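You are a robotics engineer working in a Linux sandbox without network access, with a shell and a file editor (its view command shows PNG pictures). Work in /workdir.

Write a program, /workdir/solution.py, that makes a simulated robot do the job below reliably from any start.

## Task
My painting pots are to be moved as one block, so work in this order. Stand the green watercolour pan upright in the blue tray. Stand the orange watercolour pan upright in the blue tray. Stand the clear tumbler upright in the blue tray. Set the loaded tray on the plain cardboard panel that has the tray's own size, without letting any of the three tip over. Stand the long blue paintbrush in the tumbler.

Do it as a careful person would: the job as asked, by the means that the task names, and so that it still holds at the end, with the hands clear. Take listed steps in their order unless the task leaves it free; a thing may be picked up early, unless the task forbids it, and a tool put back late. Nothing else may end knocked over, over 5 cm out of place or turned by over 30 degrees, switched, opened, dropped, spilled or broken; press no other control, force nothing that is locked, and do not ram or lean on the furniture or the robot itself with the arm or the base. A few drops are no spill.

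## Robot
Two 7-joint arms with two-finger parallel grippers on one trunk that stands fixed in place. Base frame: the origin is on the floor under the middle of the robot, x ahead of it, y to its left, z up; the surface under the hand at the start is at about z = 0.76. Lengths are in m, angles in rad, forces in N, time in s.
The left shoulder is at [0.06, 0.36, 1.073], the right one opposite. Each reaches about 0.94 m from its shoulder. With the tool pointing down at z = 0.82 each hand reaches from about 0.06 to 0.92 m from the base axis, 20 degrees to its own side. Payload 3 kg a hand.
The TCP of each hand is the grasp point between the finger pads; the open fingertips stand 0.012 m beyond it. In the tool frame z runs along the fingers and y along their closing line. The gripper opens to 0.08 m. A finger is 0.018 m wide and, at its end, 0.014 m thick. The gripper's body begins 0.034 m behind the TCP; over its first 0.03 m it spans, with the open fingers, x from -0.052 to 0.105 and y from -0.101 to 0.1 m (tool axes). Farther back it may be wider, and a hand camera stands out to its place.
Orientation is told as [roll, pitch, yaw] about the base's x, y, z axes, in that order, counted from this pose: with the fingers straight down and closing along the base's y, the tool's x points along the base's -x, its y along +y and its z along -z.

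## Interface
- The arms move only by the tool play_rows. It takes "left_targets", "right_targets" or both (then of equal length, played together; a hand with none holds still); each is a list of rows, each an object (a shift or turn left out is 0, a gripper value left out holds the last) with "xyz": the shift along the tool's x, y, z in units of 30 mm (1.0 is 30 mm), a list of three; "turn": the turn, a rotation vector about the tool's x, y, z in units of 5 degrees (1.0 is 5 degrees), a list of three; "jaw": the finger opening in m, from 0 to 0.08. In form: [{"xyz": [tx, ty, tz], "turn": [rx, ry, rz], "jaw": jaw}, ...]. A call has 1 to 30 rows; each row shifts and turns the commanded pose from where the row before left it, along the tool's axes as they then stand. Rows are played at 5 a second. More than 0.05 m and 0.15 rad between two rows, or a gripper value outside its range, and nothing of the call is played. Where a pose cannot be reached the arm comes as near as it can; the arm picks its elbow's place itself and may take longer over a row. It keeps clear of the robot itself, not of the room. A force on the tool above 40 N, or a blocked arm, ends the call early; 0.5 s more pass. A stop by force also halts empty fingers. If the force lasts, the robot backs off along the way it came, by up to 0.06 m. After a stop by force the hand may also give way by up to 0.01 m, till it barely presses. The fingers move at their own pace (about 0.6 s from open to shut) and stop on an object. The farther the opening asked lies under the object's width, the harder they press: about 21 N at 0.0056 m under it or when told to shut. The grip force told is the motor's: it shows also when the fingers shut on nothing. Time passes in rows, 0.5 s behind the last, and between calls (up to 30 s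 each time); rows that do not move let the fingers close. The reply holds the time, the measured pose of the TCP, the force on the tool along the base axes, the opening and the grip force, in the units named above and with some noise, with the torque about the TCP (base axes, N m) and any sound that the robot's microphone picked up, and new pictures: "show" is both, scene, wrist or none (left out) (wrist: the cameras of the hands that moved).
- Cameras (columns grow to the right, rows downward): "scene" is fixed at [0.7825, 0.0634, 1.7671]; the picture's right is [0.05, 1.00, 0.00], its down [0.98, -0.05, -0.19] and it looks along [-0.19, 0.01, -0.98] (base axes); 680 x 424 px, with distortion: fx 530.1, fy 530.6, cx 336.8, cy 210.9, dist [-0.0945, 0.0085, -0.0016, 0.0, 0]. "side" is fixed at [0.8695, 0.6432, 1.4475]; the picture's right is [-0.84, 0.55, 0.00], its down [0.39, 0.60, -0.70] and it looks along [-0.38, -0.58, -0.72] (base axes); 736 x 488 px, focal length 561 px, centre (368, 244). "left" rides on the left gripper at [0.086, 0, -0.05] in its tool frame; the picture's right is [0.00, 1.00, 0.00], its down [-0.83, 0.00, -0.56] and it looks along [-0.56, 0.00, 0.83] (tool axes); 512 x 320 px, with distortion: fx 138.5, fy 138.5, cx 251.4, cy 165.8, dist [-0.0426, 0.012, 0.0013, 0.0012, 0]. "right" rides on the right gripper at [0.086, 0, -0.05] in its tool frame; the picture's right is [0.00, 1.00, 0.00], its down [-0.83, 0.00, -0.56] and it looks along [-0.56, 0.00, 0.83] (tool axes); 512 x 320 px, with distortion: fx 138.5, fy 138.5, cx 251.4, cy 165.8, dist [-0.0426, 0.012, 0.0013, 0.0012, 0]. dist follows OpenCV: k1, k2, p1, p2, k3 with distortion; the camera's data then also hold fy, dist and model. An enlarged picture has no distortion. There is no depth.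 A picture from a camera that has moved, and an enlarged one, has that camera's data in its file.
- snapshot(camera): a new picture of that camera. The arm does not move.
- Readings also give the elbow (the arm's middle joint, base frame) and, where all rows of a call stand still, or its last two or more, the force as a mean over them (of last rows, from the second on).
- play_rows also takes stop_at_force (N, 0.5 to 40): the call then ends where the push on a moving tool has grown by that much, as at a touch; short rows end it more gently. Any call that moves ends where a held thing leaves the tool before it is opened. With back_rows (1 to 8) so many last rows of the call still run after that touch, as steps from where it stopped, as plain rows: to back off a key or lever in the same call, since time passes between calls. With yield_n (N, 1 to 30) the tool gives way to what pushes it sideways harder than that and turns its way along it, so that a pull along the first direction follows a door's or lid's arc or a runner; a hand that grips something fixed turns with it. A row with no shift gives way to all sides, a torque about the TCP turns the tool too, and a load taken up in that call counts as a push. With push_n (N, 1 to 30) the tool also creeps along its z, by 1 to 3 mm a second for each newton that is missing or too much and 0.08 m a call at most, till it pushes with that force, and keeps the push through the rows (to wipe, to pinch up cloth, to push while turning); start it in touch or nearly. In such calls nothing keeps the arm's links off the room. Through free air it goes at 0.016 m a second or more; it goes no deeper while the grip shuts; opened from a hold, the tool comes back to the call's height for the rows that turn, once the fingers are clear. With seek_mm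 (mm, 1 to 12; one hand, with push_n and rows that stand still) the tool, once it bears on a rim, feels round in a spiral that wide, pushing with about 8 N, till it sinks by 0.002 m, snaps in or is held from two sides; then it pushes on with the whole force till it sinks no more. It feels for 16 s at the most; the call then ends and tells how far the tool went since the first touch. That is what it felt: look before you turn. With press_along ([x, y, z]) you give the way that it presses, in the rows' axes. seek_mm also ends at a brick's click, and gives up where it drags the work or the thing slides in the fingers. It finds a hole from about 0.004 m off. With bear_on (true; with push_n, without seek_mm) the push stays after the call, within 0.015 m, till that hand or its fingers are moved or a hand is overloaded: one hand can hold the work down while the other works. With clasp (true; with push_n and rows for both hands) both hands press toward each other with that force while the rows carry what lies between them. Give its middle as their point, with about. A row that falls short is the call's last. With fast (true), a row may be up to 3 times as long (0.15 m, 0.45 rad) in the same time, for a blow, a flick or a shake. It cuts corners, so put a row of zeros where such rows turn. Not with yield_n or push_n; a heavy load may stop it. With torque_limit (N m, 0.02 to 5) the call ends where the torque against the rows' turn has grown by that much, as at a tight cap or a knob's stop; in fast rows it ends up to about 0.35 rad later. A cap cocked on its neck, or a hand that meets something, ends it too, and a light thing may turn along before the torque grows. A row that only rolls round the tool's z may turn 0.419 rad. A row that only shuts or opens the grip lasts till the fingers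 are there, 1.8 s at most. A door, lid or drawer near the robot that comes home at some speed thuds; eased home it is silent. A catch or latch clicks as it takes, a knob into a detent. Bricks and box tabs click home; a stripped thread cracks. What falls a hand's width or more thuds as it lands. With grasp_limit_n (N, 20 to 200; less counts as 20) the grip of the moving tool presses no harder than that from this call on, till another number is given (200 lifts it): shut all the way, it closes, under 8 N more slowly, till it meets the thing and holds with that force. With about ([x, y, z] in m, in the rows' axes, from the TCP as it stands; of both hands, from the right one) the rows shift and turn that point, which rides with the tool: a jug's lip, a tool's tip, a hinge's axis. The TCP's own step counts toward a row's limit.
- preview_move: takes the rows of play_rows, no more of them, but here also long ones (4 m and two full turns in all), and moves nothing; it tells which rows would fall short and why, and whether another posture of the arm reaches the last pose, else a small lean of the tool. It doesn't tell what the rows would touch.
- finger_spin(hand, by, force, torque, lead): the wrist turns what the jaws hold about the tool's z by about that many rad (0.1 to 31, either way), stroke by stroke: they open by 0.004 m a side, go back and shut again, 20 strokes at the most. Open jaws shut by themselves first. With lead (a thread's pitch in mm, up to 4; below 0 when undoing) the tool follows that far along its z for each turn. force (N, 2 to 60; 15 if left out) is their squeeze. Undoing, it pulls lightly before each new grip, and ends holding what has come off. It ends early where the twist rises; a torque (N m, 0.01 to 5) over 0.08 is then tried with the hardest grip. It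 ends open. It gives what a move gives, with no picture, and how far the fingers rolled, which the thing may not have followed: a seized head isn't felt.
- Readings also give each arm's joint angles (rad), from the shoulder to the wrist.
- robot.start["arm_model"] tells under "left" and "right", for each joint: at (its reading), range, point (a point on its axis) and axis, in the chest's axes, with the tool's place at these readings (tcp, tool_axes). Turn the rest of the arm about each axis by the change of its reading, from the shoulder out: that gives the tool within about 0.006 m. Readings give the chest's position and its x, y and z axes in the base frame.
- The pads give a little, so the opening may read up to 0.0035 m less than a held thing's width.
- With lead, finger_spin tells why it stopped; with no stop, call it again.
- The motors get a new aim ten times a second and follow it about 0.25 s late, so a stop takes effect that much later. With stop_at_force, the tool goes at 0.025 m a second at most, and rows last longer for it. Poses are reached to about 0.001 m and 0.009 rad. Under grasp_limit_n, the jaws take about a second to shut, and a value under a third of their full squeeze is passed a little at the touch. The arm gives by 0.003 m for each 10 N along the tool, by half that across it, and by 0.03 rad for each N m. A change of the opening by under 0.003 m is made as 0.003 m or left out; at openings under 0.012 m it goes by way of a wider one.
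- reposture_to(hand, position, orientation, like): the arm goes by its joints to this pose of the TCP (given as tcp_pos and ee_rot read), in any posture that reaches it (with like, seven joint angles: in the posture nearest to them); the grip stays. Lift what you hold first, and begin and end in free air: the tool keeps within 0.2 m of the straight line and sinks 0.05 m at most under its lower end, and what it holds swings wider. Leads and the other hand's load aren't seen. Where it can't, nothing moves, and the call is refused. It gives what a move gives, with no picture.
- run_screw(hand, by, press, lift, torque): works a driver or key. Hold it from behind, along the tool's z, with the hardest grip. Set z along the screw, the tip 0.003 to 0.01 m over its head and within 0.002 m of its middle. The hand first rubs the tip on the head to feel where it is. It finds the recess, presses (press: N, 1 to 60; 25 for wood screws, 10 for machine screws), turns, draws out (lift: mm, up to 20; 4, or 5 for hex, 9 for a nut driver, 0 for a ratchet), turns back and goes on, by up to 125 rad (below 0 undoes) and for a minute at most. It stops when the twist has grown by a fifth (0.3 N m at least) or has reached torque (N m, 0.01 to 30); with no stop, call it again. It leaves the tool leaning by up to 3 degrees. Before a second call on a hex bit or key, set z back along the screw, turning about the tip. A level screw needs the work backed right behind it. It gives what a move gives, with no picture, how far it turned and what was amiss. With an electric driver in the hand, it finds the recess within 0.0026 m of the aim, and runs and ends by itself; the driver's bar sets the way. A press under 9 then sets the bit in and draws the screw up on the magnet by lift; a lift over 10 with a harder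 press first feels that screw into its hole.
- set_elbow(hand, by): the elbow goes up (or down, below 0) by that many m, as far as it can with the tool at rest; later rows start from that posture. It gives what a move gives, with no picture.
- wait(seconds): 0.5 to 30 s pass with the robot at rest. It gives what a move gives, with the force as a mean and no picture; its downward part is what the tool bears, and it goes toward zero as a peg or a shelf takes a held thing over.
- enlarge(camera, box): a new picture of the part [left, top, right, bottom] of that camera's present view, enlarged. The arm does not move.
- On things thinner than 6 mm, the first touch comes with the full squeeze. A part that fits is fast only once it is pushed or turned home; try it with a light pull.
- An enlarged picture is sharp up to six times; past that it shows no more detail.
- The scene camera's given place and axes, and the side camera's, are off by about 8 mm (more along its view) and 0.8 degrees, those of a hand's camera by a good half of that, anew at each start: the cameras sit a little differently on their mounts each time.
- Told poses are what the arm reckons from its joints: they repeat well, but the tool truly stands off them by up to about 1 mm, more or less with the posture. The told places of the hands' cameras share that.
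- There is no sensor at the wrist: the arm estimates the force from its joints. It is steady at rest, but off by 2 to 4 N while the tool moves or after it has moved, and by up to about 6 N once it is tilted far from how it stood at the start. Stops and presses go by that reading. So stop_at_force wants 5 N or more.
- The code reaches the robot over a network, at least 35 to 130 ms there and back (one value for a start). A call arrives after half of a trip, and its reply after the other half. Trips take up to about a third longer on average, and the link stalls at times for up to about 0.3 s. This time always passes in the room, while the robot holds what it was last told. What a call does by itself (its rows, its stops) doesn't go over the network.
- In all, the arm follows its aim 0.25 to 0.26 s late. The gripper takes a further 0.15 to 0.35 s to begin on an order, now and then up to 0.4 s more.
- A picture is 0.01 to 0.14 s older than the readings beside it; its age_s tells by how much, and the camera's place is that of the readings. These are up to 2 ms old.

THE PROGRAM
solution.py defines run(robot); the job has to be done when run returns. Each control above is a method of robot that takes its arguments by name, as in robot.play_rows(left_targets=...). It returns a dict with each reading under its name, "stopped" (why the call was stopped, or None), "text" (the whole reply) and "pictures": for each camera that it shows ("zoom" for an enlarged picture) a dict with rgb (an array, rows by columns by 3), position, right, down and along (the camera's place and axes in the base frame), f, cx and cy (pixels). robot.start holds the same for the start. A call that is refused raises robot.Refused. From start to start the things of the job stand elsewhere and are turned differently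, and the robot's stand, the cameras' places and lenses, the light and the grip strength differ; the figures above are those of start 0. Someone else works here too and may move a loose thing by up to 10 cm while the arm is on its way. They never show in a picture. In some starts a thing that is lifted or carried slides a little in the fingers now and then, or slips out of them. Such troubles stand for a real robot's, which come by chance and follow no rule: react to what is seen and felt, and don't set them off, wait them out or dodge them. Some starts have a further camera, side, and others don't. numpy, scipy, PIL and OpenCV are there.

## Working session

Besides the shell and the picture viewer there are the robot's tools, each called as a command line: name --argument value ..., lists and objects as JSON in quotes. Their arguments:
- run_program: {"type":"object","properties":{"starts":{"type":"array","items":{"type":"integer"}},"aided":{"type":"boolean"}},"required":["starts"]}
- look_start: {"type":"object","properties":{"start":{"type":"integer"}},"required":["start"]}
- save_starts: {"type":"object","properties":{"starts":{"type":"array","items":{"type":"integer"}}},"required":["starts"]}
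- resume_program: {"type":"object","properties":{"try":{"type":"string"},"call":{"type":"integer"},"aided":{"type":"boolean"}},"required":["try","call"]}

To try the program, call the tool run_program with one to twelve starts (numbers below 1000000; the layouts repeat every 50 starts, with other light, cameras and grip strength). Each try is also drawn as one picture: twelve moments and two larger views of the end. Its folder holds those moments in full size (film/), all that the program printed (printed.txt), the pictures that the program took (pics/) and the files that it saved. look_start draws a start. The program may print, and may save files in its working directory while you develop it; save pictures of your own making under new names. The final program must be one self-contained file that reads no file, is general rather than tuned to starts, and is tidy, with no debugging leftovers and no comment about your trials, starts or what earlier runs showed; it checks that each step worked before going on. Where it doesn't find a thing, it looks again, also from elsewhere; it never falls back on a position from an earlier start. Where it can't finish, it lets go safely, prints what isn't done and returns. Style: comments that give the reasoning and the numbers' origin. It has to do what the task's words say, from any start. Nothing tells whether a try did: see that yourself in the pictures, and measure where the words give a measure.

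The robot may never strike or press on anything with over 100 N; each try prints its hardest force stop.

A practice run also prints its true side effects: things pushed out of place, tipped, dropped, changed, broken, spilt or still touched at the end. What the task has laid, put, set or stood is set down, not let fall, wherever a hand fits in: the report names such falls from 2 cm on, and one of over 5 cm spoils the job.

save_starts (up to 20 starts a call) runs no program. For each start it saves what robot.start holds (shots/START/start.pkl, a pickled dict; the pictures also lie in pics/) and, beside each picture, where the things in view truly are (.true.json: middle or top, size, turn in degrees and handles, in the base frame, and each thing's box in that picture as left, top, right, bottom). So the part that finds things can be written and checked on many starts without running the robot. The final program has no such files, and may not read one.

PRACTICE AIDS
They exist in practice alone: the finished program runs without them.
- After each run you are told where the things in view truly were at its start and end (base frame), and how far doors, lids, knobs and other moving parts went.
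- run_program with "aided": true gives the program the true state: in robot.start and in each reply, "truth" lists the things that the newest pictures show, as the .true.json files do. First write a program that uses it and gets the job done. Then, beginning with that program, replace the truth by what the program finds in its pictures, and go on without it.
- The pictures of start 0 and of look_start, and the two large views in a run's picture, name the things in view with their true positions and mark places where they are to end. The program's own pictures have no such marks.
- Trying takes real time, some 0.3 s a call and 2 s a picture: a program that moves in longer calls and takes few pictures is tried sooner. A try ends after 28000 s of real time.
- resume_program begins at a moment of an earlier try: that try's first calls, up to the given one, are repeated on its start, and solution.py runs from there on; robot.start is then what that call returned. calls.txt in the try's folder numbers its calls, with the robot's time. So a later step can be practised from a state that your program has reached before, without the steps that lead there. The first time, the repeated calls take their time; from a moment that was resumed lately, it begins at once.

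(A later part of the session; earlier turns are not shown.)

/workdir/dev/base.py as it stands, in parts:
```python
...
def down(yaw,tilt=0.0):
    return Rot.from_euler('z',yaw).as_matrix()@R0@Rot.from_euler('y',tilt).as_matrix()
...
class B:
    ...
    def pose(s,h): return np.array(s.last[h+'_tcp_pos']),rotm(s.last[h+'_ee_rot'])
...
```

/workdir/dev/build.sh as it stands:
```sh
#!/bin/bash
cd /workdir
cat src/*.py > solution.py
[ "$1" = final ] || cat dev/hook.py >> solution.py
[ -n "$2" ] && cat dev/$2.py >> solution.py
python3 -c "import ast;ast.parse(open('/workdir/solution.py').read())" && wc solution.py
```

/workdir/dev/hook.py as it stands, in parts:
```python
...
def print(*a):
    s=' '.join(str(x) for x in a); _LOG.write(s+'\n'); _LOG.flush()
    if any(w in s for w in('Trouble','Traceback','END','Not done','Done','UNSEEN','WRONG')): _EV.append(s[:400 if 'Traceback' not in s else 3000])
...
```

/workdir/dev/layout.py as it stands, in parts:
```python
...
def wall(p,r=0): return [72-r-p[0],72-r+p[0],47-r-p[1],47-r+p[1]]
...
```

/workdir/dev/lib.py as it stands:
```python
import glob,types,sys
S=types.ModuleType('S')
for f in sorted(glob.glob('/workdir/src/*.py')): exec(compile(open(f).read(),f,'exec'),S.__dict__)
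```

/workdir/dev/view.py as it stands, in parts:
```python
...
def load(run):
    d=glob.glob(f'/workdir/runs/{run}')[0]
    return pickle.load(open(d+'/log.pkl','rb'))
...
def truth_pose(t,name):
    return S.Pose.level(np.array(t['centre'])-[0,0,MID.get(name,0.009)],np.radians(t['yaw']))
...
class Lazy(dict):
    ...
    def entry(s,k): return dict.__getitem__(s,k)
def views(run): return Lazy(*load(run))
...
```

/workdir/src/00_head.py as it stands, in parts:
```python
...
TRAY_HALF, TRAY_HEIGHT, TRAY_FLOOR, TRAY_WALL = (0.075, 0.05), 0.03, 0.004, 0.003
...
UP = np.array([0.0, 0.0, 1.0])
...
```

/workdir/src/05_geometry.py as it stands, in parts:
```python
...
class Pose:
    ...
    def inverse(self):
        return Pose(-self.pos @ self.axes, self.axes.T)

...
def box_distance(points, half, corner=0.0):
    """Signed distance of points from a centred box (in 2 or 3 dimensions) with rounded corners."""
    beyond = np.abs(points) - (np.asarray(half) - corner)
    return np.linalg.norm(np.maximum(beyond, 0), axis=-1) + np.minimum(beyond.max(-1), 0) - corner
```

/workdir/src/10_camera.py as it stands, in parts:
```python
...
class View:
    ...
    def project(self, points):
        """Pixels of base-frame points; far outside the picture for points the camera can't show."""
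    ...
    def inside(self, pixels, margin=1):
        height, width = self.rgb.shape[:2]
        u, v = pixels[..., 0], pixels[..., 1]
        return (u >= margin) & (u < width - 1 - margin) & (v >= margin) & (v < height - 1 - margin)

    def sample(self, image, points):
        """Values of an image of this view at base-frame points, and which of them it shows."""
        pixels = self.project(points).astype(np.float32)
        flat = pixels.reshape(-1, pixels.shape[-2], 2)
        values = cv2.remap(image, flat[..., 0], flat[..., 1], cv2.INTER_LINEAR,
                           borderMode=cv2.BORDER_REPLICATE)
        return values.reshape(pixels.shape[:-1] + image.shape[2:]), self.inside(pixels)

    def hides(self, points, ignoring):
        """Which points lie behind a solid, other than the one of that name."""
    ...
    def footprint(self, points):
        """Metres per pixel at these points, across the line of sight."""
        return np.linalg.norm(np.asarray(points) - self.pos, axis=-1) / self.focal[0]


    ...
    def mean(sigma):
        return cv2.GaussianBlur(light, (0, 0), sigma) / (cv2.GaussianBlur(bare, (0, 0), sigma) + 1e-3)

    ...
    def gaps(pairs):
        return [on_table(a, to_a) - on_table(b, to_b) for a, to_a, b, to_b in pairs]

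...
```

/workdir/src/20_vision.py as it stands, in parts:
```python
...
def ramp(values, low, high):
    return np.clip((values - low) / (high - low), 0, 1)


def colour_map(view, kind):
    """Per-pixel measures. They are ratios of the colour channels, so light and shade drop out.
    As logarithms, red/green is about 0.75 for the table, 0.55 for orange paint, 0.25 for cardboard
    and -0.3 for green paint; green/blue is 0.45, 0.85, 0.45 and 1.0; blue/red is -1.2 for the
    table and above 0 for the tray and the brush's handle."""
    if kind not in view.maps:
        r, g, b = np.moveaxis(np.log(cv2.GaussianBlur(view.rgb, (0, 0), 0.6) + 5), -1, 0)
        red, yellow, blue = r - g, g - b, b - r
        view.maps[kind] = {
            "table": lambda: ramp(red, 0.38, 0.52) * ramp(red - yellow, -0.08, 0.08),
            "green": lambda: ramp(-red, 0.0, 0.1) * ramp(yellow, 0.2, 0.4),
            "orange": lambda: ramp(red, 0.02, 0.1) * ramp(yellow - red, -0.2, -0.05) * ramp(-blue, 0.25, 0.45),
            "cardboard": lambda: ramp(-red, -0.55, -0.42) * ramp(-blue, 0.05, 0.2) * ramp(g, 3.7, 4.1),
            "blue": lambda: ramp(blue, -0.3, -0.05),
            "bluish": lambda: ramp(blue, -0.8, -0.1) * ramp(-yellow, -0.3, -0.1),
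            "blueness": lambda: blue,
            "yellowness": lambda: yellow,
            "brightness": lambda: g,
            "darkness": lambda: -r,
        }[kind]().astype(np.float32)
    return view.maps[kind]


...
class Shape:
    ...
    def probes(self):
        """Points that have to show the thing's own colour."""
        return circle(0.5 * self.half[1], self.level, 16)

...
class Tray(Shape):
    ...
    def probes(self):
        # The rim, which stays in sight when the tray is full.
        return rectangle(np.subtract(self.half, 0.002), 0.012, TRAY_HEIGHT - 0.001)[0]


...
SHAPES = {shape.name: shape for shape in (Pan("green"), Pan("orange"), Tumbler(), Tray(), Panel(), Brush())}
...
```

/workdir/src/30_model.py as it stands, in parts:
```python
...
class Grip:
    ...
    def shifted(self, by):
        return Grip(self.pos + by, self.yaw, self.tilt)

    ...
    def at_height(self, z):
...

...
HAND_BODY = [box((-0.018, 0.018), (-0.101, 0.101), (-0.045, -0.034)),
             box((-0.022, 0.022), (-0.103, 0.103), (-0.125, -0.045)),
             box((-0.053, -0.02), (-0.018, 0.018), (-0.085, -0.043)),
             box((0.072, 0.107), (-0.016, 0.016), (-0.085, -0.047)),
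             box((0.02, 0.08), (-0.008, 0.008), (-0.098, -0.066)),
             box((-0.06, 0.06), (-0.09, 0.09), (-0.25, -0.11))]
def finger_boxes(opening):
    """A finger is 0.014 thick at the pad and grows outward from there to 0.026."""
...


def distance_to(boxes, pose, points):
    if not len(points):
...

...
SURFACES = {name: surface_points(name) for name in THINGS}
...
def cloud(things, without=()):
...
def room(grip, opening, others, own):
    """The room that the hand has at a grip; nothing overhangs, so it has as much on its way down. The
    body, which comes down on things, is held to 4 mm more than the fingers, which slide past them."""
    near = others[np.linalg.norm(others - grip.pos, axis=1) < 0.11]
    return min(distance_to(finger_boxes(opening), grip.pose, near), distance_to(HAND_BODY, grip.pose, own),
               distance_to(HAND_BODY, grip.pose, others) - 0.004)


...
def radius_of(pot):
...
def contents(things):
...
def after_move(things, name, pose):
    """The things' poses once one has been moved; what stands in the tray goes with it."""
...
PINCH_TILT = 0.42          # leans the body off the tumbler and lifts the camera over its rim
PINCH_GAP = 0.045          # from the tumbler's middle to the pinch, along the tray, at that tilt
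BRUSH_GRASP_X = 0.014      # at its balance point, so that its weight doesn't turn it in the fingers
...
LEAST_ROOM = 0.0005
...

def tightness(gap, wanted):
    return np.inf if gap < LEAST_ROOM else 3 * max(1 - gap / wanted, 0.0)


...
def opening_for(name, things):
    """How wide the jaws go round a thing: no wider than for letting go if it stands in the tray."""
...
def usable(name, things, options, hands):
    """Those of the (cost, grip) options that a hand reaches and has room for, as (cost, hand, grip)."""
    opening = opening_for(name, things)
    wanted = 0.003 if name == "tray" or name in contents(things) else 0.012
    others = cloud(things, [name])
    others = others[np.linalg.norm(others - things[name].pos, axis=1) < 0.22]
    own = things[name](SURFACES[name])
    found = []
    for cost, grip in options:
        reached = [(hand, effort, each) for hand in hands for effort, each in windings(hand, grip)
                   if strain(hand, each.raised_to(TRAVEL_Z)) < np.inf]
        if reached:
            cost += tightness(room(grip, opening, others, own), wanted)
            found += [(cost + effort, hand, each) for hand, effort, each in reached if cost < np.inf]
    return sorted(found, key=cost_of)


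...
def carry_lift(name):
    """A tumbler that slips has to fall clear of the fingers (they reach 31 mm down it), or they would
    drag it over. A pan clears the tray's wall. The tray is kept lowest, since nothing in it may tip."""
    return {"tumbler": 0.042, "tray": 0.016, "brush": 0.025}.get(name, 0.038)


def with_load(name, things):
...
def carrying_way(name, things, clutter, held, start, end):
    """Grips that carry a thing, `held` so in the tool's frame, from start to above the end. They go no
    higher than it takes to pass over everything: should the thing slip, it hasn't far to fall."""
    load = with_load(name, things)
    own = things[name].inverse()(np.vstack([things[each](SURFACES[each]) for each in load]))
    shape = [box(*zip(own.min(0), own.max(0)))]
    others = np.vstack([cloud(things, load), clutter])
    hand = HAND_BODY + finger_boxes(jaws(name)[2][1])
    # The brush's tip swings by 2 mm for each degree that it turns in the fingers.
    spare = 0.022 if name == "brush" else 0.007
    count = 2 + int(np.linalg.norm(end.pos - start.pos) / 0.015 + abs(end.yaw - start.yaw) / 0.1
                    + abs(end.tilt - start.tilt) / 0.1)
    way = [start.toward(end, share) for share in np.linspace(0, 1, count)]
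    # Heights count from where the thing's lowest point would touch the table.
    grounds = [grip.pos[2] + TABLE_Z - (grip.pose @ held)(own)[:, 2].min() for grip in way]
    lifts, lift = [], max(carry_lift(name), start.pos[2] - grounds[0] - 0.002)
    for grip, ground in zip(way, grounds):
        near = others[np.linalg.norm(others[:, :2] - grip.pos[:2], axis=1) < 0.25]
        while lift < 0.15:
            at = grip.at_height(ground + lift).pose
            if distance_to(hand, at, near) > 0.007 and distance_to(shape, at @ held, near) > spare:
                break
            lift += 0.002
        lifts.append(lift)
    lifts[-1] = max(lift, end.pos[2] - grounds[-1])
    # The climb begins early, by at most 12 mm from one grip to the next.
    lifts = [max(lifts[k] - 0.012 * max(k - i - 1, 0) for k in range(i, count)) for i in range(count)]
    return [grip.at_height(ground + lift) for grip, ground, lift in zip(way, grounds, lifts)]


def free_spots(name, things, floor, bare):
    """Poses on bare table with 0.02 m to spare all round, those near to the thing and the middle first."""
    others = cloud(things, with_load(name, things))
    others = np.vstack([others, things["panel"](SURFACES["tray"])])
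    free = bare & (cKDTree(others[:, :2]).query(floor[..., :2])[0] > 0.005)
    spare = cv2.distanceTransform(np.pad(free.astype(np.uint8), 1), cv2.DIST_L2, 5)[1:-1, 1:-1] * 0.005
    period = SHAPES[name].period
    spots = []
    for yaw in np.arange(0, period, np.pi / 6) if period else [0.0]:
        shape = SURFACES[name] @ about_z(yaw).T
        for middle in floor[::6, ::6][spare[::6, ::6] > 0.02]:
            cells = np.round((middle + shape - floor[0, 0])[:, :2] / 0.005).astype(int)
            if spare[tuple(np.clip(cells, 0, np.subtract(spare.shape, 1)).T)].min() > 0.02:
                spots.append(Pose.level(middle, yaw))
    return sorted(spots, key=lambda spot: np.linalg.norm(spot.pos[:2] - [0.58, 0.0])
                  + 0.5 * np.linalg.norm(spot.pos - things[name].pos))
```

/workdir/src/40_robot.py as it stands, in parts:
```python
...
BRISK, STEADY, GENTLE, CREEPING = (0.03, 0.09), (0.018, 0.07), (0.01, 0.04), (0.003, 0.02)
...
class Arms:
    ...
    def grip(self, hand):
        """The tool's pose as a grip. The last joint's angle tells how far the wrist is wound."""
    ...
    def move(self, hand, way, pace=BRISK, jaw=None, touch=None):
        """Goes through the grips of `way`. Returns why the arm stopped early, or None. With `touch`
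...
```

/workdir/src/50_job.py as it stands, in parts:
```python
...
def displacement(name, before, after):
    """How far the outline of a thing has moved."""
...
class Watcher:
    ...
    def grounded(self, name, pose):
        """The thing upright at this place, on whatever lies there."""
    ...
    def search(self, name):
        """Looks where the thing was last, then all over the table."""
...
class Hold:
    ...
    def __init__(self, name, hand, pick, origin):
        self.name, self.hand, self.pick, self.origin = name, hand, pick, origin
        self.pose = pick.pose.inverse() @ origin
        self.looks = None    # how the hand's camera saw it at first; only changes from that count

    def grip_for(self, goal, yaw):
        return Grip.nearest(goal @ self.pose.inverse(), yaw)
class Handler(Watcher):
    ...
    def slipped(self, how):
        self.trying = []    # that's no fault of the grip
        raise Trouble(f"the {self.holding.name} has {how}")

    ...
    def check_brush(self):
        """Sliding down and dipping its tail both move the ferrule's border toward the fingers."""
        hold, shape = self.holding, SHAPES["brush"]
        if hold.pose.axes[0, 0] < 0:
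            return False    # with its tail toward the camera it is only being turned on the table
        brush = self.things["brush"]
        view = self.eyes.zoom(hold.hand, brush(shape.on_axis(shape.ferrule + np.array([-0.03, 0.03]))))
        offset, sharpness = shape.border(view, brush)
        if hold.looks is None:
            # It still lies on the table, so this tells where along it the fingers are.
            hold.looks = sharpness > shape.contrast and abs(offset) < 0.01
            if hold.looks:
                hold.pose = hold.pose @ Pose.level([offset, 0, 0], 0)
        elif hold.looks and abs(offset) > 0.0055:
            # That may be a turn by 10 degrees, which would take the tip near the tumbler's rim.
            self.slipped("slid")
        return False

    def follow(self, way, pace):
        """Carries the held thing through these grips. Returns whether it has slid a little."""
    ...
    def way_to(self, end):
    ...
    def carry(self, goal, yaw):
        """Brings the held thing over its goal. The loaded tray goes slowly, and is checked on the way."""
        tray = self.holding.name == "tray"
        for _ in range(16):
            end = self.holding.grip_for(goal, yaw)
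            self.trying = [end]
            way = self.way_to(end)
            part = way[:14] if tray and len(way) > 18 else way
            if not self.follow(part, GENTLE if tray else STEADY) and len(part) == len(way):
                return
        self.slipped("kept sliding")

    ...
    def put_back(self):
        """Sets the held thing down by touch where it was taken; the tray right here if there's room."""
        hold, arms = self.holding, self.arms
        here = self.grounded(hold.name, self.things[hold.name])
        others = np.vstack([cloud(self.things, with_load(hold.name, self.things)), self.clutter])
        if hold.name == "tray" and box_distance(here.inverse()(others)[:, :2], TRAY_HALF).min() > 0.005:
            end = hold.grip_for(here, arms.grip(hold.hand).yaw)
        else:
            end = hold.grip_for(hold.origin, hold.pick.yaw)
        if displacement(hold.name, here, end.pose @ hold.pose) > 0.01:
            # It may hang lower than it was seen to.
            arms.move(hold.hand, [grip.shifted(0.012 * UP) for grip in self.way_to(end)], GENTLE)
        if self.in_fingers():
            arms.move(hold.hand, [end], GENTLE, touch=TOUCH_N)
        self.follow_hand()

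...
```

View /workdir/dev/v.png

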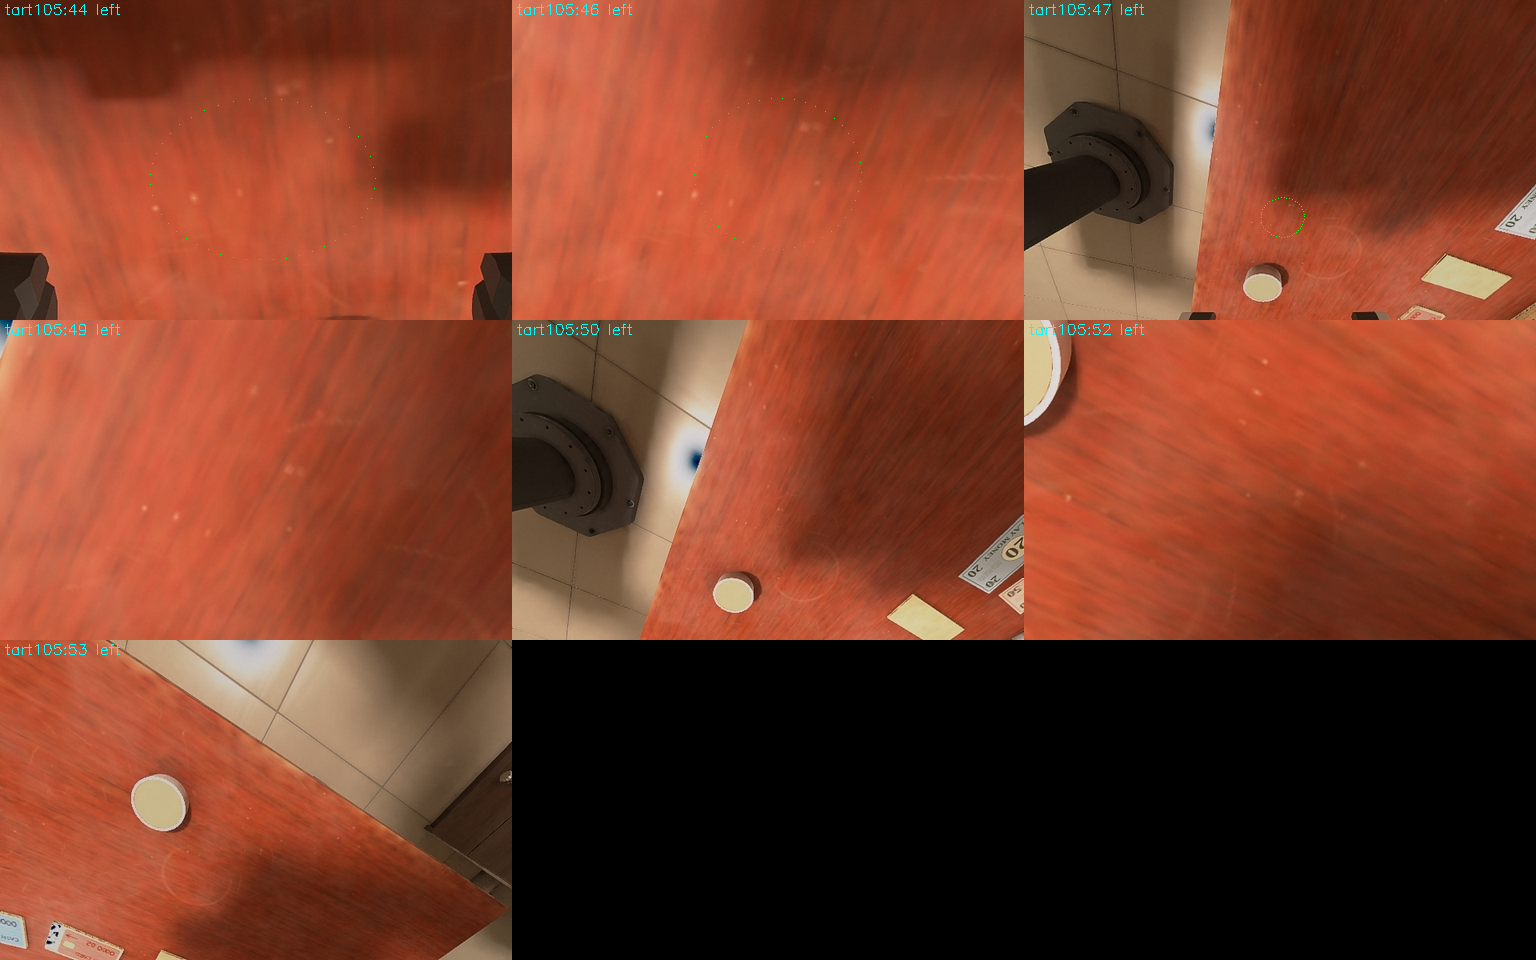

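```bash
cd /workdir; cat > dev/t22.py <<'E'
import sys,glob,os; sys.path.insert(0,'/workdir/dev')
from view import *
rows=[]
for d in sorted(glob.glob('/workdir/runs/01[0-7]_start*')):
    if not os.path.exists(d+'/log.pkl'): continue
    try: V=views(os.path.basename(d))
    except Exception: continue
    for k in list(V.keys()):
        e=V.entry(k)
        if not e[3]: continue
        v=None
        for n in S.PANS:
            t=e[3].get(n)
            if not t or t['tilt']>4: continue
            if v is None: v,e=V[k]
            p=truth_pose(t,n); pts=p(S.SHAPES[n].probes())
            px=v.project(pts)
            if not v.inside(px).all() or v.hides(pts,n).any() or v.footprint(pts).max()>0.002: continue
            c=np.median(v.sample(v.rgb,pts)[0],0); r,g,b=np.log(c+5)
            rows.append((os.path.basename(d),k,n,r-g,g-b,g,float(v.sample(S.colour_map(v,S.SHAPES[n].colour),pts)[0].mean())))
pickle.dump(rows,open('dev/t22.pkl','wb'))
E
time python3 dev/t22.py; python3 - <<'E'
import pickle,numpy as np,collections
rows=pickle.load(open('/workdir/dev/t22.pkl','rb'))
for n in('green pan','orange pan'):
    R=[r for r in rows if r[2]==n]; a=np.array([r[3:] for r in R])
    print(n,len(R),'low colour',np.mean(a[:,3]<0.5))
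    for q in(0.5,2,5,25,50,95,99.5): print(q,np.round(np.percentile(a[:,:3],q,axis=0),2))
    bad=[r for r in R if r[6]<0.5]
    by=collections.defaultdict(list)
    for r in bad: by[r[0]].append(r)
    for k,v in list(by.items())[:25]: print(k,len(v),[(x[1],round(float(x[3]),2),round(float(x[4]),2)) for x in v[:4]])
E
```

```text
green pan 1970 low colour 0.024365482233502538
0.5 [-0.43  0.08  4.08]
2 [-0.4   0.53  4.32]
5 [-0.37  0.65  4.52]
25 [-0.33  0.93  4.8 ]
50 [-0.31  1.    5.07]
95 [-0.16  1.15  5.5 ]
99.5 [0.1  1.27 5.56]
010_start10 4 [(106, 0.1, 0.08), (109, 0.1, 0.07), (114, 0.06, 0.23), (147, 0.04, 0.08)]
010_start11 4 [(99, 0.04, 0.03), (102, 0.05, 0.04), (105, 0.03, 0.01), (108, 0.46, 0.25)]
010_start12 5 [(99, 0.08, 0.07), (102, 0.06, 0.08), (105, 0.05, 0.08), (109, 0.08, 0.09)]
010_start3 7 [(100, 0.1, 0.08), (103, 0.11, 0.14), (107, 0.15, 0.13), (110, 0.05, 0.05)]
010_start4 3 [(106, -0.0, 0.32), (113, 0.15, 0.14), (149, 0.06, 0.1)]
010_start5 4 [(99, -0.02, 0.78), (116, -0.02, 0.89), (117, 0.08, 0.76), (124, 0.03, 0.53)]
010_start6 3 [(92, 0.16, 0.46), (93, 0.13, 0.5), (154, 0.06, 0.05)]
010_start7 3 [(91, 0.05, 0.03), (115, 0.2, 0.1), (118, 0.27, 0.27)]
010_start8 2 [(111, 0.04, 0.58), (115, -0.02, 0.64)]
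010_start9 2 [(77, -0.01, 0.47), (113, 0.09, 0.09)]
011_start5 2 [(97, -0.04, 0.82), (109, -0.01, 0.86)]
012_start13 1 [(87, 0.08, 0.12)]
012_start9 1 [(106, 0.0, 0.41)]
013_start18 1 [(77, 0.02, 0.46)]
013_start19 1 [(152, -0.0, 0.53)]
014_start14 2 [(79, 0.04, 0.65), (80, 0.05, 0.68)]
015_start60 1 [(75, -0.04, 0.56)]
017_start109 2 [(96, -0.08, 0.8), (112, -0.01, 0.54)]
orange pan 2136 low colour 0.039794007490636704
0.5 [0.   0.08 4.03]
2 [0.05 0.23 4.17]
5 [0.13 0.31 4.32]
25 [0.38 0.49 4.64]
50 [0.56 0.65 4.92]
95 [0.69 0.96 5.37]
99.5 [0.74 1.07 5.55]
010_start10 2 [(97, 0.0, 0.25), (147, 0.02, 0.07)]
010_start11 4 [(78, 0.0, 0.24), (84, 0.04, 0.25), (85, 0.01, 0.24), (108, 0.06, 0.02)]
010_start12 4 [(78, 0.02, 0.29), (84, 0.0, 0.21), (109, 0.03, 0.07), (113, 0.13, 0.12)]
010_start3 3 [(107, 0.28, 0.12), (113, 0.02, 0.04), (151, 0.03, 0.1)]
010_start4 2 [(80, -0.16, 0.77), (149, 0.1, 0.16)]
010_start5 3 [(111, 0.15, 0.14), (114, 0.08, 0.15), (130, 0.02, 0.31)]
010_start6 4 [(113, 0.13, 0.11), (116, 0.12, 0.11), (119, 0.11, 0.08), (154, 0.08, 0.09)]
010_start7 2 [(115, 0.01, 0.02), (118, 0.01, 0.02)]
010_start8 1 [(154, 0.11, 0.15)]
010_start9 5 [(97, 0.08, 0.11), (102, 0.07, 0.11), (105, 0.04, 0.08), (109, 0.02, 0.04)]
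012_start12 3 [(89, 0.03, 0.31), (95, 0.0, 0.22), (96, 0.0, 0.26)]
012_start13 3 [(87, -0.01, 0.01), (92, 0.05, 0.26), (98, 0.04, 0.25)]
012_start9 8 [(46, 0.0, 0.09), (49, -0.0, 0.1), (52, 0.0, 0.18), (55, 0.04, 0.27)]
013_start0 1 [(90, 0.14, 0.08)]
013_start16 1 [(79, -0.01, 0.22)]
013_start18 2 [(93, 0.04, 0.25), (97, 0.04, 0.24)]
013_start19 7 [(78, 0.05, 0.26), (94, -0.08, 0.13), (100, -0.02, 0.23), (101, 0.01, 0.25)]
013_start21 1 [(156, -0.02, 0.26)]
013_start24 3 [(166, 0.16, 0.27), (167, 0.17, 0.23), (176, -0.09, 0.27)]
013_start28 1 [(94, 0.07, 0.31)]
014_start12 3 [(185, 0.13, 0.17), (228, 0.11, 0.17), (229, 0.12, 0.16)]
014_start15 4 [(86, 0.0, 0.29), (140, 0.09, 0.26), (141, 0.09, 0.26), (147, 0.08, 0.26)]
014_start70 1 [(82, 0.06, 0.38)]
015_start54 2 [(60, 0.0, 0.25), (62, 0.02, 0.26)]
016_start74 1 [(138, 0.11, 0.22)]
real	0m24.498s
user	0m21.313s
sys	0m2.102s
```

```bash
cd /workdir; python3 - <<'E'
import glob,re,os,numpy as np
for d in sorted(glob.glob('runs/01[0-7]_start*')):
    f=d+'/dev.txt'
    if not os.path.exists(f): continue
    prev=None; txt=open(f).read()
    if 'INJECT' in txt: continue
    for l in txt.split('\n'):
        m=re.search(r'\[(\d+)\] held ([a-z ]+): centre in tool \[([^\]]*)\] yaw (\S+) tilt (\S+) z \[([^\]]*)\]',l)
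        if m:
            p=np.array(m[3].split(),float)
            if prev and prev[0]==m[2] and np.linalg.norm(p-prev[1])>2.5: print(os.path.basename(d),m[1],m[2],prev[1],'->',p,'tilt',prev[2],m[5],'z',m[6])
            prev=(m[2],p,m[5])
        if 'release' in l or 'take' in l and False: prev=None
        if 'left the fingers' in l: print(os.path.basename(d),l[:80])
E
```

```text
010_start11 143 brush [-32.5  -0.7   9.5] -> [-33.    0.3  13.1] tilt 1 69 z 0.846, 1.06
010_start12 142 brush [ 6.2 -0.2  9.1] -> [-16.2   5.9  79.9] tilt 2 0 z 0.76, 0.77
010_start7 156 brush [-27.3   0.2   8.3] -> [-27.2   0.3  13.6] tilt 2 12 z 0.757, 0.812
011_start2 144 brush [-15.1   0.1   8.1] -> [-12.4  -0.1   9.3] tilt 2 65 z 0.877, 1.086
011_start2 219 brush [-15.7  -0.6   8.8] -> [-13.5   0.6   9.1] tilt 1 65 z 0.877, 1.086
012_start12 Trouble: the tumbler has left the fingers
012_start13 116 tray [37.9 48.4 25.6] -> [35.1 48.4 28.8] tilt 1 5 z 0.767, 0.81
013_start19 51 orange pan [-0.9 -0.3  9.7] -> [-1.  -0.2 16.5] tilt 0 0 z 0.791, 0.81
013_start24 Trouble: the green pan has left the fingers
013_start24 113 tray [ 6.2 48.2 10.6] -> [ 4.6 48.7 28.8] tilt 0 0 z 0.76, 0.79
014_start12 104 tray [ 5.  49.2  9. ] -> [-6.3 48.4 25. ] tilt 0 0 z 0.76, 0.79
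014_start12 185 brush [-13.6   0.9   8.7] -> [-13.3  -0.1  11.7] tilt 2 73 z 0.87, 1.087
014_start12 Trouble: the brush has left the fingers
014_start12 228 brush [-14.3   1.    7.5] -> [-10.3   0.1  10.8] tilt 20 74 z 0.873, 1.093
014_start17 Trouble: the tumbler has left the fingers
014_start23 Trouble: the green pan has left the fingers
014_start25 147 brush [-14.6   0.2   8.2] -> [-13.9   0.2  13.6] tilt 1 77 z 0.867, 1.088
014_start25 165 brush [-14.5  -0.2   8.2] -> [-14.5   0.7  12.4] tilt 1 7 z 0.768, 0.807
017_start101 130 brush [-14.7   0.4   8. ] -> [-10.7  -0.3   9.5] tilt 0 65 z 0.878, 1.086
017_start105 159 brush [-14.2   0.3   8.5] -> [-13.4   0.7  13.3] tilt 2 75 z 0.868, 1.088
017_start107 51 orange pan [-1.1 -0.7  9.4] -> [-1.  -0.6 14. ] tilt 0 2 z 0.793, 0.813
017_start109 30 green pan [-0.9  0.4  9.9] -> [-1.1 -1.  18.8] tilt 0 3 z 0.788, 0.809
017_start109 98 tumbler [-1.5  0.2 24.1] -> [-0.  -0.5 48.1] tilt 0 1 z 0.777, 0.863
017_start109 141 tray [ 3.9 48.7  9.1] -> [-4.4 48.3 24.7] tilt 0 0 z 0.76, 0.79
017_start110 128 brush [-13.6  -1.1   9. ] -> [-12.9  -0.6  12.1] tilt 1 7 z 0.769, 0.805
```

```bash
cd /workdir; cp -r src bak/src_2100; python3 - <<'E'
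import re
def sub(f,a,b):
    s=open(f).read(); assert s.count(a)==1,(f,a,s.count(a)); open(f,'w').write(s.replace(a,b))
M='src/30_model.py'; J='src/50_job.py'
sub('src/20_vision.py','ramp(red, 0.02, 0.1) * ramp(yellow - red','ramp(red, -0.02, 0.06) * ramp(yellow - red')
sub(M,'''    """The room that the hand has at a grip; nothing overhangs, so it has as much on its way down. The
    body, which comes down on things, is held to 4 mm more than the fingers, which slide past them."""
    near = others[np.linalg.norm(others - grip.pos, axis=1) < 0.11]
    return min(distance_to(finger_boxes(opening), grip.pose, near), distance_to(HAND_BODY, grip.pose, own),
               distance_to(HAND_BODY, grip.pose, others) - 0.004)
''','''    """The room that the fingers and the body have at a grip; nothing overhangs, so they have as much
    on their way down. The body, which comes down on other things, keeps 4 mm more from them."""
    near = others[np.linalg.norm(others - grip.pos, axis=1) < 0.11]
    return np.array([distance_to(finger_boxes(opening), grip.pose, near),
                     min(distance_to(HAND_BODY, grip.pose, own), distance_to(HAND_BODY, grip.pose, others) - 0.004)])
''')
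sub(M,'PINCH_GAP = 0.045 ','PINCH_GAP = 0.049 ')
sub(M,'''def tightness(gap, wanted):
    return np.inf if gap < LEAST_ROOM else 3 * max(1 - gap / wanted, 0.0)
''','''def tightness(gaps, wanted):
    return np.inf if gaps.min() < LEAST_ROOM else 3 * np.maximum(1 - gaps / wanted, 0.0).sum()
''')
sub(M,'''    wanted = 0.003 if name == "tray" or name in contents(things) else 0.012
''','''    # Room for fingers and body. There's little in the tray, but the rim that a pinch has to pass is
    # known only to 2 mm.
    wanted = (0.006, 0.003) if name == "tray" else 0.003 if name in contents(things) else 0.012
''')
sub(M,'''    drag it over. A pan clears the tray's wall. The tray is kept lowest, since nothing in it may tip."""
    return {"tumbler": 0.042, "tray": 0.016, "brush": 0.025}.get(name, 0.038)
''','''    drag it over. A pan clears the tray's wall even if it has slid to the fingertips, 11 mm down.
    The tray is kept lowest, since nothing in it may tip."""
    return {"tray": 0.016, "brush": 0.025}.get(name, 0.043)
''')
sub(M,'''    higher than it takes to pass over everything: should the thing slip, it hasn't far to fall."""
''','''    higher than it takes to pass over everything: should the thing slip, it hasn't far to fall.
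    Also returns for each whether the thing would be about to hit another there if it hung 25 mm lower."""
''')
sub(M,'''    return [grip.at_height(ground + lift) for grip, ground, lift in zip(way, grounds, lifts)]
''','''    way = [grip.at_height(ground + lift) for grip, ground, lift in zip(way, grounds, lifts)]
    return way, [distance_to(shape, (grip.pose @ held).shifted(-0.025 * UP), others) < 0.006 for grip in way]
''')
sub(J,'''        """Brings the held thing over its goal. The loaded tray goes slowly, and is checked on the way."""
        tray = self.holding.name == "tray"
        for _ in range(16):
            end = self.holding.grip_for(goal, yaw)
            self.trying = [end]
            way = self.way_to(end)
            part = way[:14] if tray and len(way) > 18 else way
            if not self.follow(part, GENTLE if tray else STEADY) and len(part) == len(way):
                return
''','''        """Brings the held thing over its goal. The hold is checked just short of whatever it passes
        over, since a thing that has slid down would sweep that along too lightly to be felt. The loaded
        tray goes slowly, and is checked every 0.2 m as well."""
        tray = self.holding.name == "tray"
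        for _ in range(20):
            end = self.holding.grip_for(goal, yaw)
            self.trying = [end]
            way, over = self.way_to(end)
            halts = [k for k in range(4, len(way)) if over[k] and not over[k - 1] or tray and 14 <= k < len(way) - 4]
            leg = way[:min(halts, default=None)]
            if not self.follow(leg, GENTLE if tray else STEADY) and not halts:
                return
''')
sub(J,'''        self.looks = None    # how the hand's camera saw it at first; only changes from that count
''','''        self.looks = None    # how the hand's camera saw it at first; only changes from that count
        self.loose = False
''')
sub(J,'''        self.trying = []    # that's no fault of the grip
''','''        self.holding.loose = True
        self.trying = []    # that's no fault of the grip
''')
sub(J,'''        """Sets the held thing down by touch where it was taken; the tray right here if there's room."""
        hold, arms = self.holding, self.arms
        here = self.grounded(hold.name, self.things[hold.name])
        others = np.vstack([cloud(self.things, with_load(hold.name, self.things)), self.clutter])
        if hold.name == "tray" and box_distance(here.inverse()(others)[:, :2], TRAY_HALF).min() > 0.005:
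            end = hold.grip_for(here, arms.grip(hold.hand).yaw)
        else:
            end = hold.grip_for(hold.origin, hold.pick.yaw)
        if displacement(hold.name, here, end.pose @ hold.pose) > 0.01:
            # It may hang lower than it was seen to.
            arms.move(hold.hand, [grip.shifted(0.012 * UP) for grip in self.way_to(end)], GENTLE)
''','''        """Sets the held thing down by touch where it was taken; a loose one right here if there's room."""
        hold, arms = self.holding, self.arms
        here = self.grounded(hold.name, self.things[hold.name])
        end = hold.grip_for(here, arms.grip(hold.hand).yaw)
        if not (hold.loose and hold.name != "brush" and has_room(hold.name, self.things, self.clutter, here, end)):
            end = hold.grip_for(hold.origin, hold.pick.yaw)
        if displacement(hold.name, here, end.pose @ hold.pose) > 0.01:
            # It may hang lower than it was seen to.
            arms.move(hold.hand, [grip.shifted(0.012 * UP) for grip in self.way_to(end)[0]], GENTLE)
''')
sub(M,'''def free_spots(''','''def has_room(name, things, clutter, pose, grip):
    """Whether a pot or the tray, and the hand that holds it by that grip, fit in at this pose."""
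    there = after_move(things, name, pose)
    others = np.vstack([cloud(things, with_load(name, things)), clutter])
    outline = (TRAY_HALF,) if name == "tray" else ((radius_of(name),) * 2, radius_of(name))
    return (box_distance(pose.inverse()(others)[:, :2], *outline).min() > 0.002
            and room(grip, opening_for(name, there), others, pose(SURFACES[name])).min() > LEAST_ROOM)


def free_spots(''')
sub(J,'''abs(offset) > 0.0055:
            # That may be a turn by 10 degrees, which would take the tip near the tumbler's rim.''','''abs(offset) > 0.0075:
            # That may be a turn by 13 degrees, which would take the tip to the tumbler's rim.''')
E
cat dev/t7.py; dev/build.sh dev
```

```text
import sys; sys.path.insert(0,'dev')
from lib import S; from data import *; import time
K={'green':'green pan','orange':'orange pan'}
def things_of(T):
    return {K.get(n,n):S.Pose.level([t['centre'][0],t['centre'][1],0.76],np.radians(t['yaw'])) for n,t in T.items()}
PAN={9:(0.688,-0.287,96),12:(0.708,-0.469,-136),26:(0.619,-0.43,-66),11:(0.58,-0.35,30)}
def start_things(i):
    _,T=start_pics(i); th=things_of(T)
    if 'panel' not in th: x,y,a=PAN[i]; th['panel']=S.Pose.level([x,y,0.76],np.radians(a))
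    return th
if __name__=='__main__':
    t=time.time()
    for g,s,p in S.layouts(())[::4]: print(round(g,1),{k:np.round(v*1000,1).tolist() for k,v in s.items()},np.round(p,4))
    print(time.time()-t)
    for i in range(30):
        th=start_things(i); t=time.time(); c,b=S.loading_plan(th,[]); t1=time.time()-t
        msg=''
        if b:
            st=dict(th,**{p:S.slot_pose(th['tray'],b[p]) for p in S.POTS})
            w=S.transfers('tray',st,S.panel_goals(th['panel']))[0]
            st=S.after_move(st,'tray',w.goal)
            B=S.transfers('brush',st,S.brush_goals(st['tumbler']))
            msg=f'tray {w.hand} {w.cost:.1f} yaw {w.pick.yaw:.1f}->{w.place.yaw:.1f} | brush '+(f'{B[0].hand} {B[0].cost:.1f} {B[0].pick.yaw:.1f},{B[0].pick.tilt:.1f}->{B[0].place.yaw:.1f},{B[0].place.tilt:.2f}' if B else 'NONE')
        print(i,round(c,1),b and [np.round(v*1000).astype(int).tolist() for v in b.values()],round(t1,1),msg,round(time.time()-t-t1,1))
 1892 11626 96232 solution.py
```

```bash
cd /workdir; time python3 dev/t7.py | cut -c1-170
```

```text
0.0 {'green pan': [-46.5, -4.0], 'orange pan': [-6.4, 21.5], 'tumbler': [37.5, -12.5]} [-0.0115  1.     -1.    ]
0.0 {'green pan': [-6.4, 21.5], 'orange pan': [-46.5, -4.0], 'tumbler': [37.5, -12.5]} [-0.0115  1.     -1.    ]
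3.4 {'green pan': [-7.2, -21.3], 'orange pan': [-28.7, 21.3], 'tumbler': [37.3, 12.3]} [-0.0455  1.     -1.    ]
3.4 {'green pan': [-28.7, 21.3], 'orange pan': [-7.2, -21.3], 'tumbler': [37.3, 12.3]} [-0.0455  1.     -1.    ]
0.32068610191345215
0 8.7 [[46, 4], [6, -21], [-37, 12]] 9.5 tray left 9.2 yaw -0.1->0.8 | brush left 1.5 -1.7,0.0->-3.4,1.13 0.2
1 9.5 [[-6, -21], [-46, 4], [37, 12]] 8.4 tray right 6.2 yaw 3.4->1.6 | brush right 0.0 1.8,0.0->1.8,1.13 0.4
2 5.5 [[-6, 21], [-46, -4], [37, -12]] 0.9 tray left 5.0 yaw 1.5->0.9 | brush right 0.0 2.0,0.0->1.8,1.13 0.4
3 6.1 [[-6, -21], [-46, 4], [37, 12]] 0.9 tray right 6.0 yaw 3.5->1.8 | brush right 0.1 1.6,0.0->1.8,1.13 0.5
4 4.8 [[-6, -21], [-46, 4], [37, 12]] 1.6 tray right 5.0 yaw -0.5->-1.2 | brush right 1.0 1.6,0.0->1.6,1.13 0.4
5 9.4 [[-6, -21], [-46, 4], [37, 12]] 5.0 tray right 5.6 yaw 3.1->0.4 | brush right 0.0 1.9,0.0->1.8,1.13 0.3
6 6.0 [[-6, -21], [-46, 4], [37, 12]] 0.9 tray right 5.4 yaw -1.2->1.2 | brush right 0.0 1.2,0.0->1.3,1.13 0.4
7 6.8 [[6, 21], [46, -4], [-37, -12]] 1.2 tray right 5.5 yaw 0.2->0.1 | brush right 1.9 2.0,0.0->2.1,1.13 0.4
8 5.0 [[6, -21], [46, 4], [-37, 12]] 0.6 tray right 5.3 yaw 1.3->-0.5 | brush right 1.0 1.6,0.0->1.6,1.13 0.4
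9 9.0 [[-6, -21], [-46, 4], [37, 12]] 6.4 tray right 6.3 yaw -1.0->-1.5 | brush left 2.1 -2.1,0.0->-3.1,1.13 0.3
10 4.2 [[46, 4], [6, -21], [-37, 12]] 1.8 tray right 4.4 yaw -1.4->-1.2 | brush right 0.6 3.4,0.0->1.3,1.13 0.5
11 7.5 [[-6, -21], [-46, 4], [37, 12]] 1.2 tray right 6.5 yaw 0.1->0.5 | brush right 1.4 3.3,0.0->1.0,1.13 0.4
12 5.4 [[-6, -21], [-46, 4], [37, 12]] 1.0 tray right 6.0 yaw 3.2->0.8 | brush NONE 0.5
13 7.6 [[6, -21], [46, 4], [-37, 12]] 4.5 tray right 4.8 yaw 3.1->1.7 | brush right 1.1 1.4,0.0->1.3,1.13 0.4
14 4.9 [[-6, -21], [-46, 4], [37, 12]] 1.5 tray left 4.9 yaw -1.0->0.8 | brush left 3.2 -1.6,0.0->-2.9,1.13 0.4
15 6.3 [[-46, 4], [-6, -21], [37, 12]] 1.8 tray right 5.2 yaw 3.1->2.1 | brush right 1.8 -1.3,0.0->-1.3,1.13 0.4
16 4.6 [[-6, -21], [-46, 4], [37, 12]] 0.8 tray right 5.0 yaw -1.2->-1.7 | brush NONE 0.5
17 6.4 [[-6, 21], [-46, -4], [37, -12]] 1.2 tray left 5.2 yaw -1.6->-3.0 | brush right 0.7 1.2,0.0->1.3,1.13 0.5
18 4.4 [[6, 21], [46, -4], [-37, -12]] 1.7 tray right 4.5 yaw -1.3->-1.0 | brush NONE 0.6
19 8.4 [[46, -4], [6, 21], [-37, -12]] 8.8 tray right 6.0 yaw -1.5->-0.3 | brush right 2.8 -1.3,0.0->-1.3,1.13 0.4
20 7.5 [[6, -21], [46, 4], [-37, 12]] 1.6 tray left 6.1 yaw -1.7->-3.6 | brush left 1.0 -2.1,0.0->-3.4,1.13 0.5
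21 9.3 [[6, -21], [46, 4], [-37, 12]] 10.8 tray right 6.2 yaw 3.0->0.3 | brush right 2.2 -1.4,0.0->-1.3,1.13 0.3
22 4.5 [[6, 21], [46, -4], [-37, -12]] 1.5 tray right 5.0 yaw -0.1->0.6 | brush right 0.0 1.6,0.0->1.6,1.13 0.4
23 5.1 [[6, 21], [46, -4], [-37, -12]] 1.2 tray right 4.7 yaw 1.4->1.5 | brush right 2.4 1.7,0.0->1.6,1.13 0.3
24 4.8 [[6, 21], [46, -4], [-37, -12]] 0.6 tray right 4.9 yaw -1.0->-1.0 | brush left 2.0 -1.6,0.0->-3.4,1.13 0.2
25 7.4 [[6, 21], [46, -4], [-37, -12]] 0.8 tray right 7.2 yaw 3.3->-0.0 | brush right 1.5 1.8,0.0->1.8,1.13 0.4
26 4.6 [[46, -4], [6, 21], [-37, -12]] 1.2 tray right 5.7 yaw 0.1->-1.2 | brush right 1.0 1.2,0.0->1.3,1.13 0.3
27 6.4 [[-6, 21], [-46, -4], [37, -12]] 3.1 tray right 6.8 yaw 2.9->0.5 | brush right 0.1 1.6,0.0->1.8,1.13 0.3
28 10.1 [[7, 21], [29, -21], [-37, -12]] 1.5 tray left 7.3 yaw -1.6->-3.9 | brush NONE 0.4
29 6.0 [[6, -21], [46, 4], [-37, 12]] 1.2 tray left 5.3 yaw -1.5->-3.3 | brush right 1.7 1.7,0.0->1.8,1.13 0.4
real	1m36.491s
user	1m36.350s
sys	0m0.140s
```

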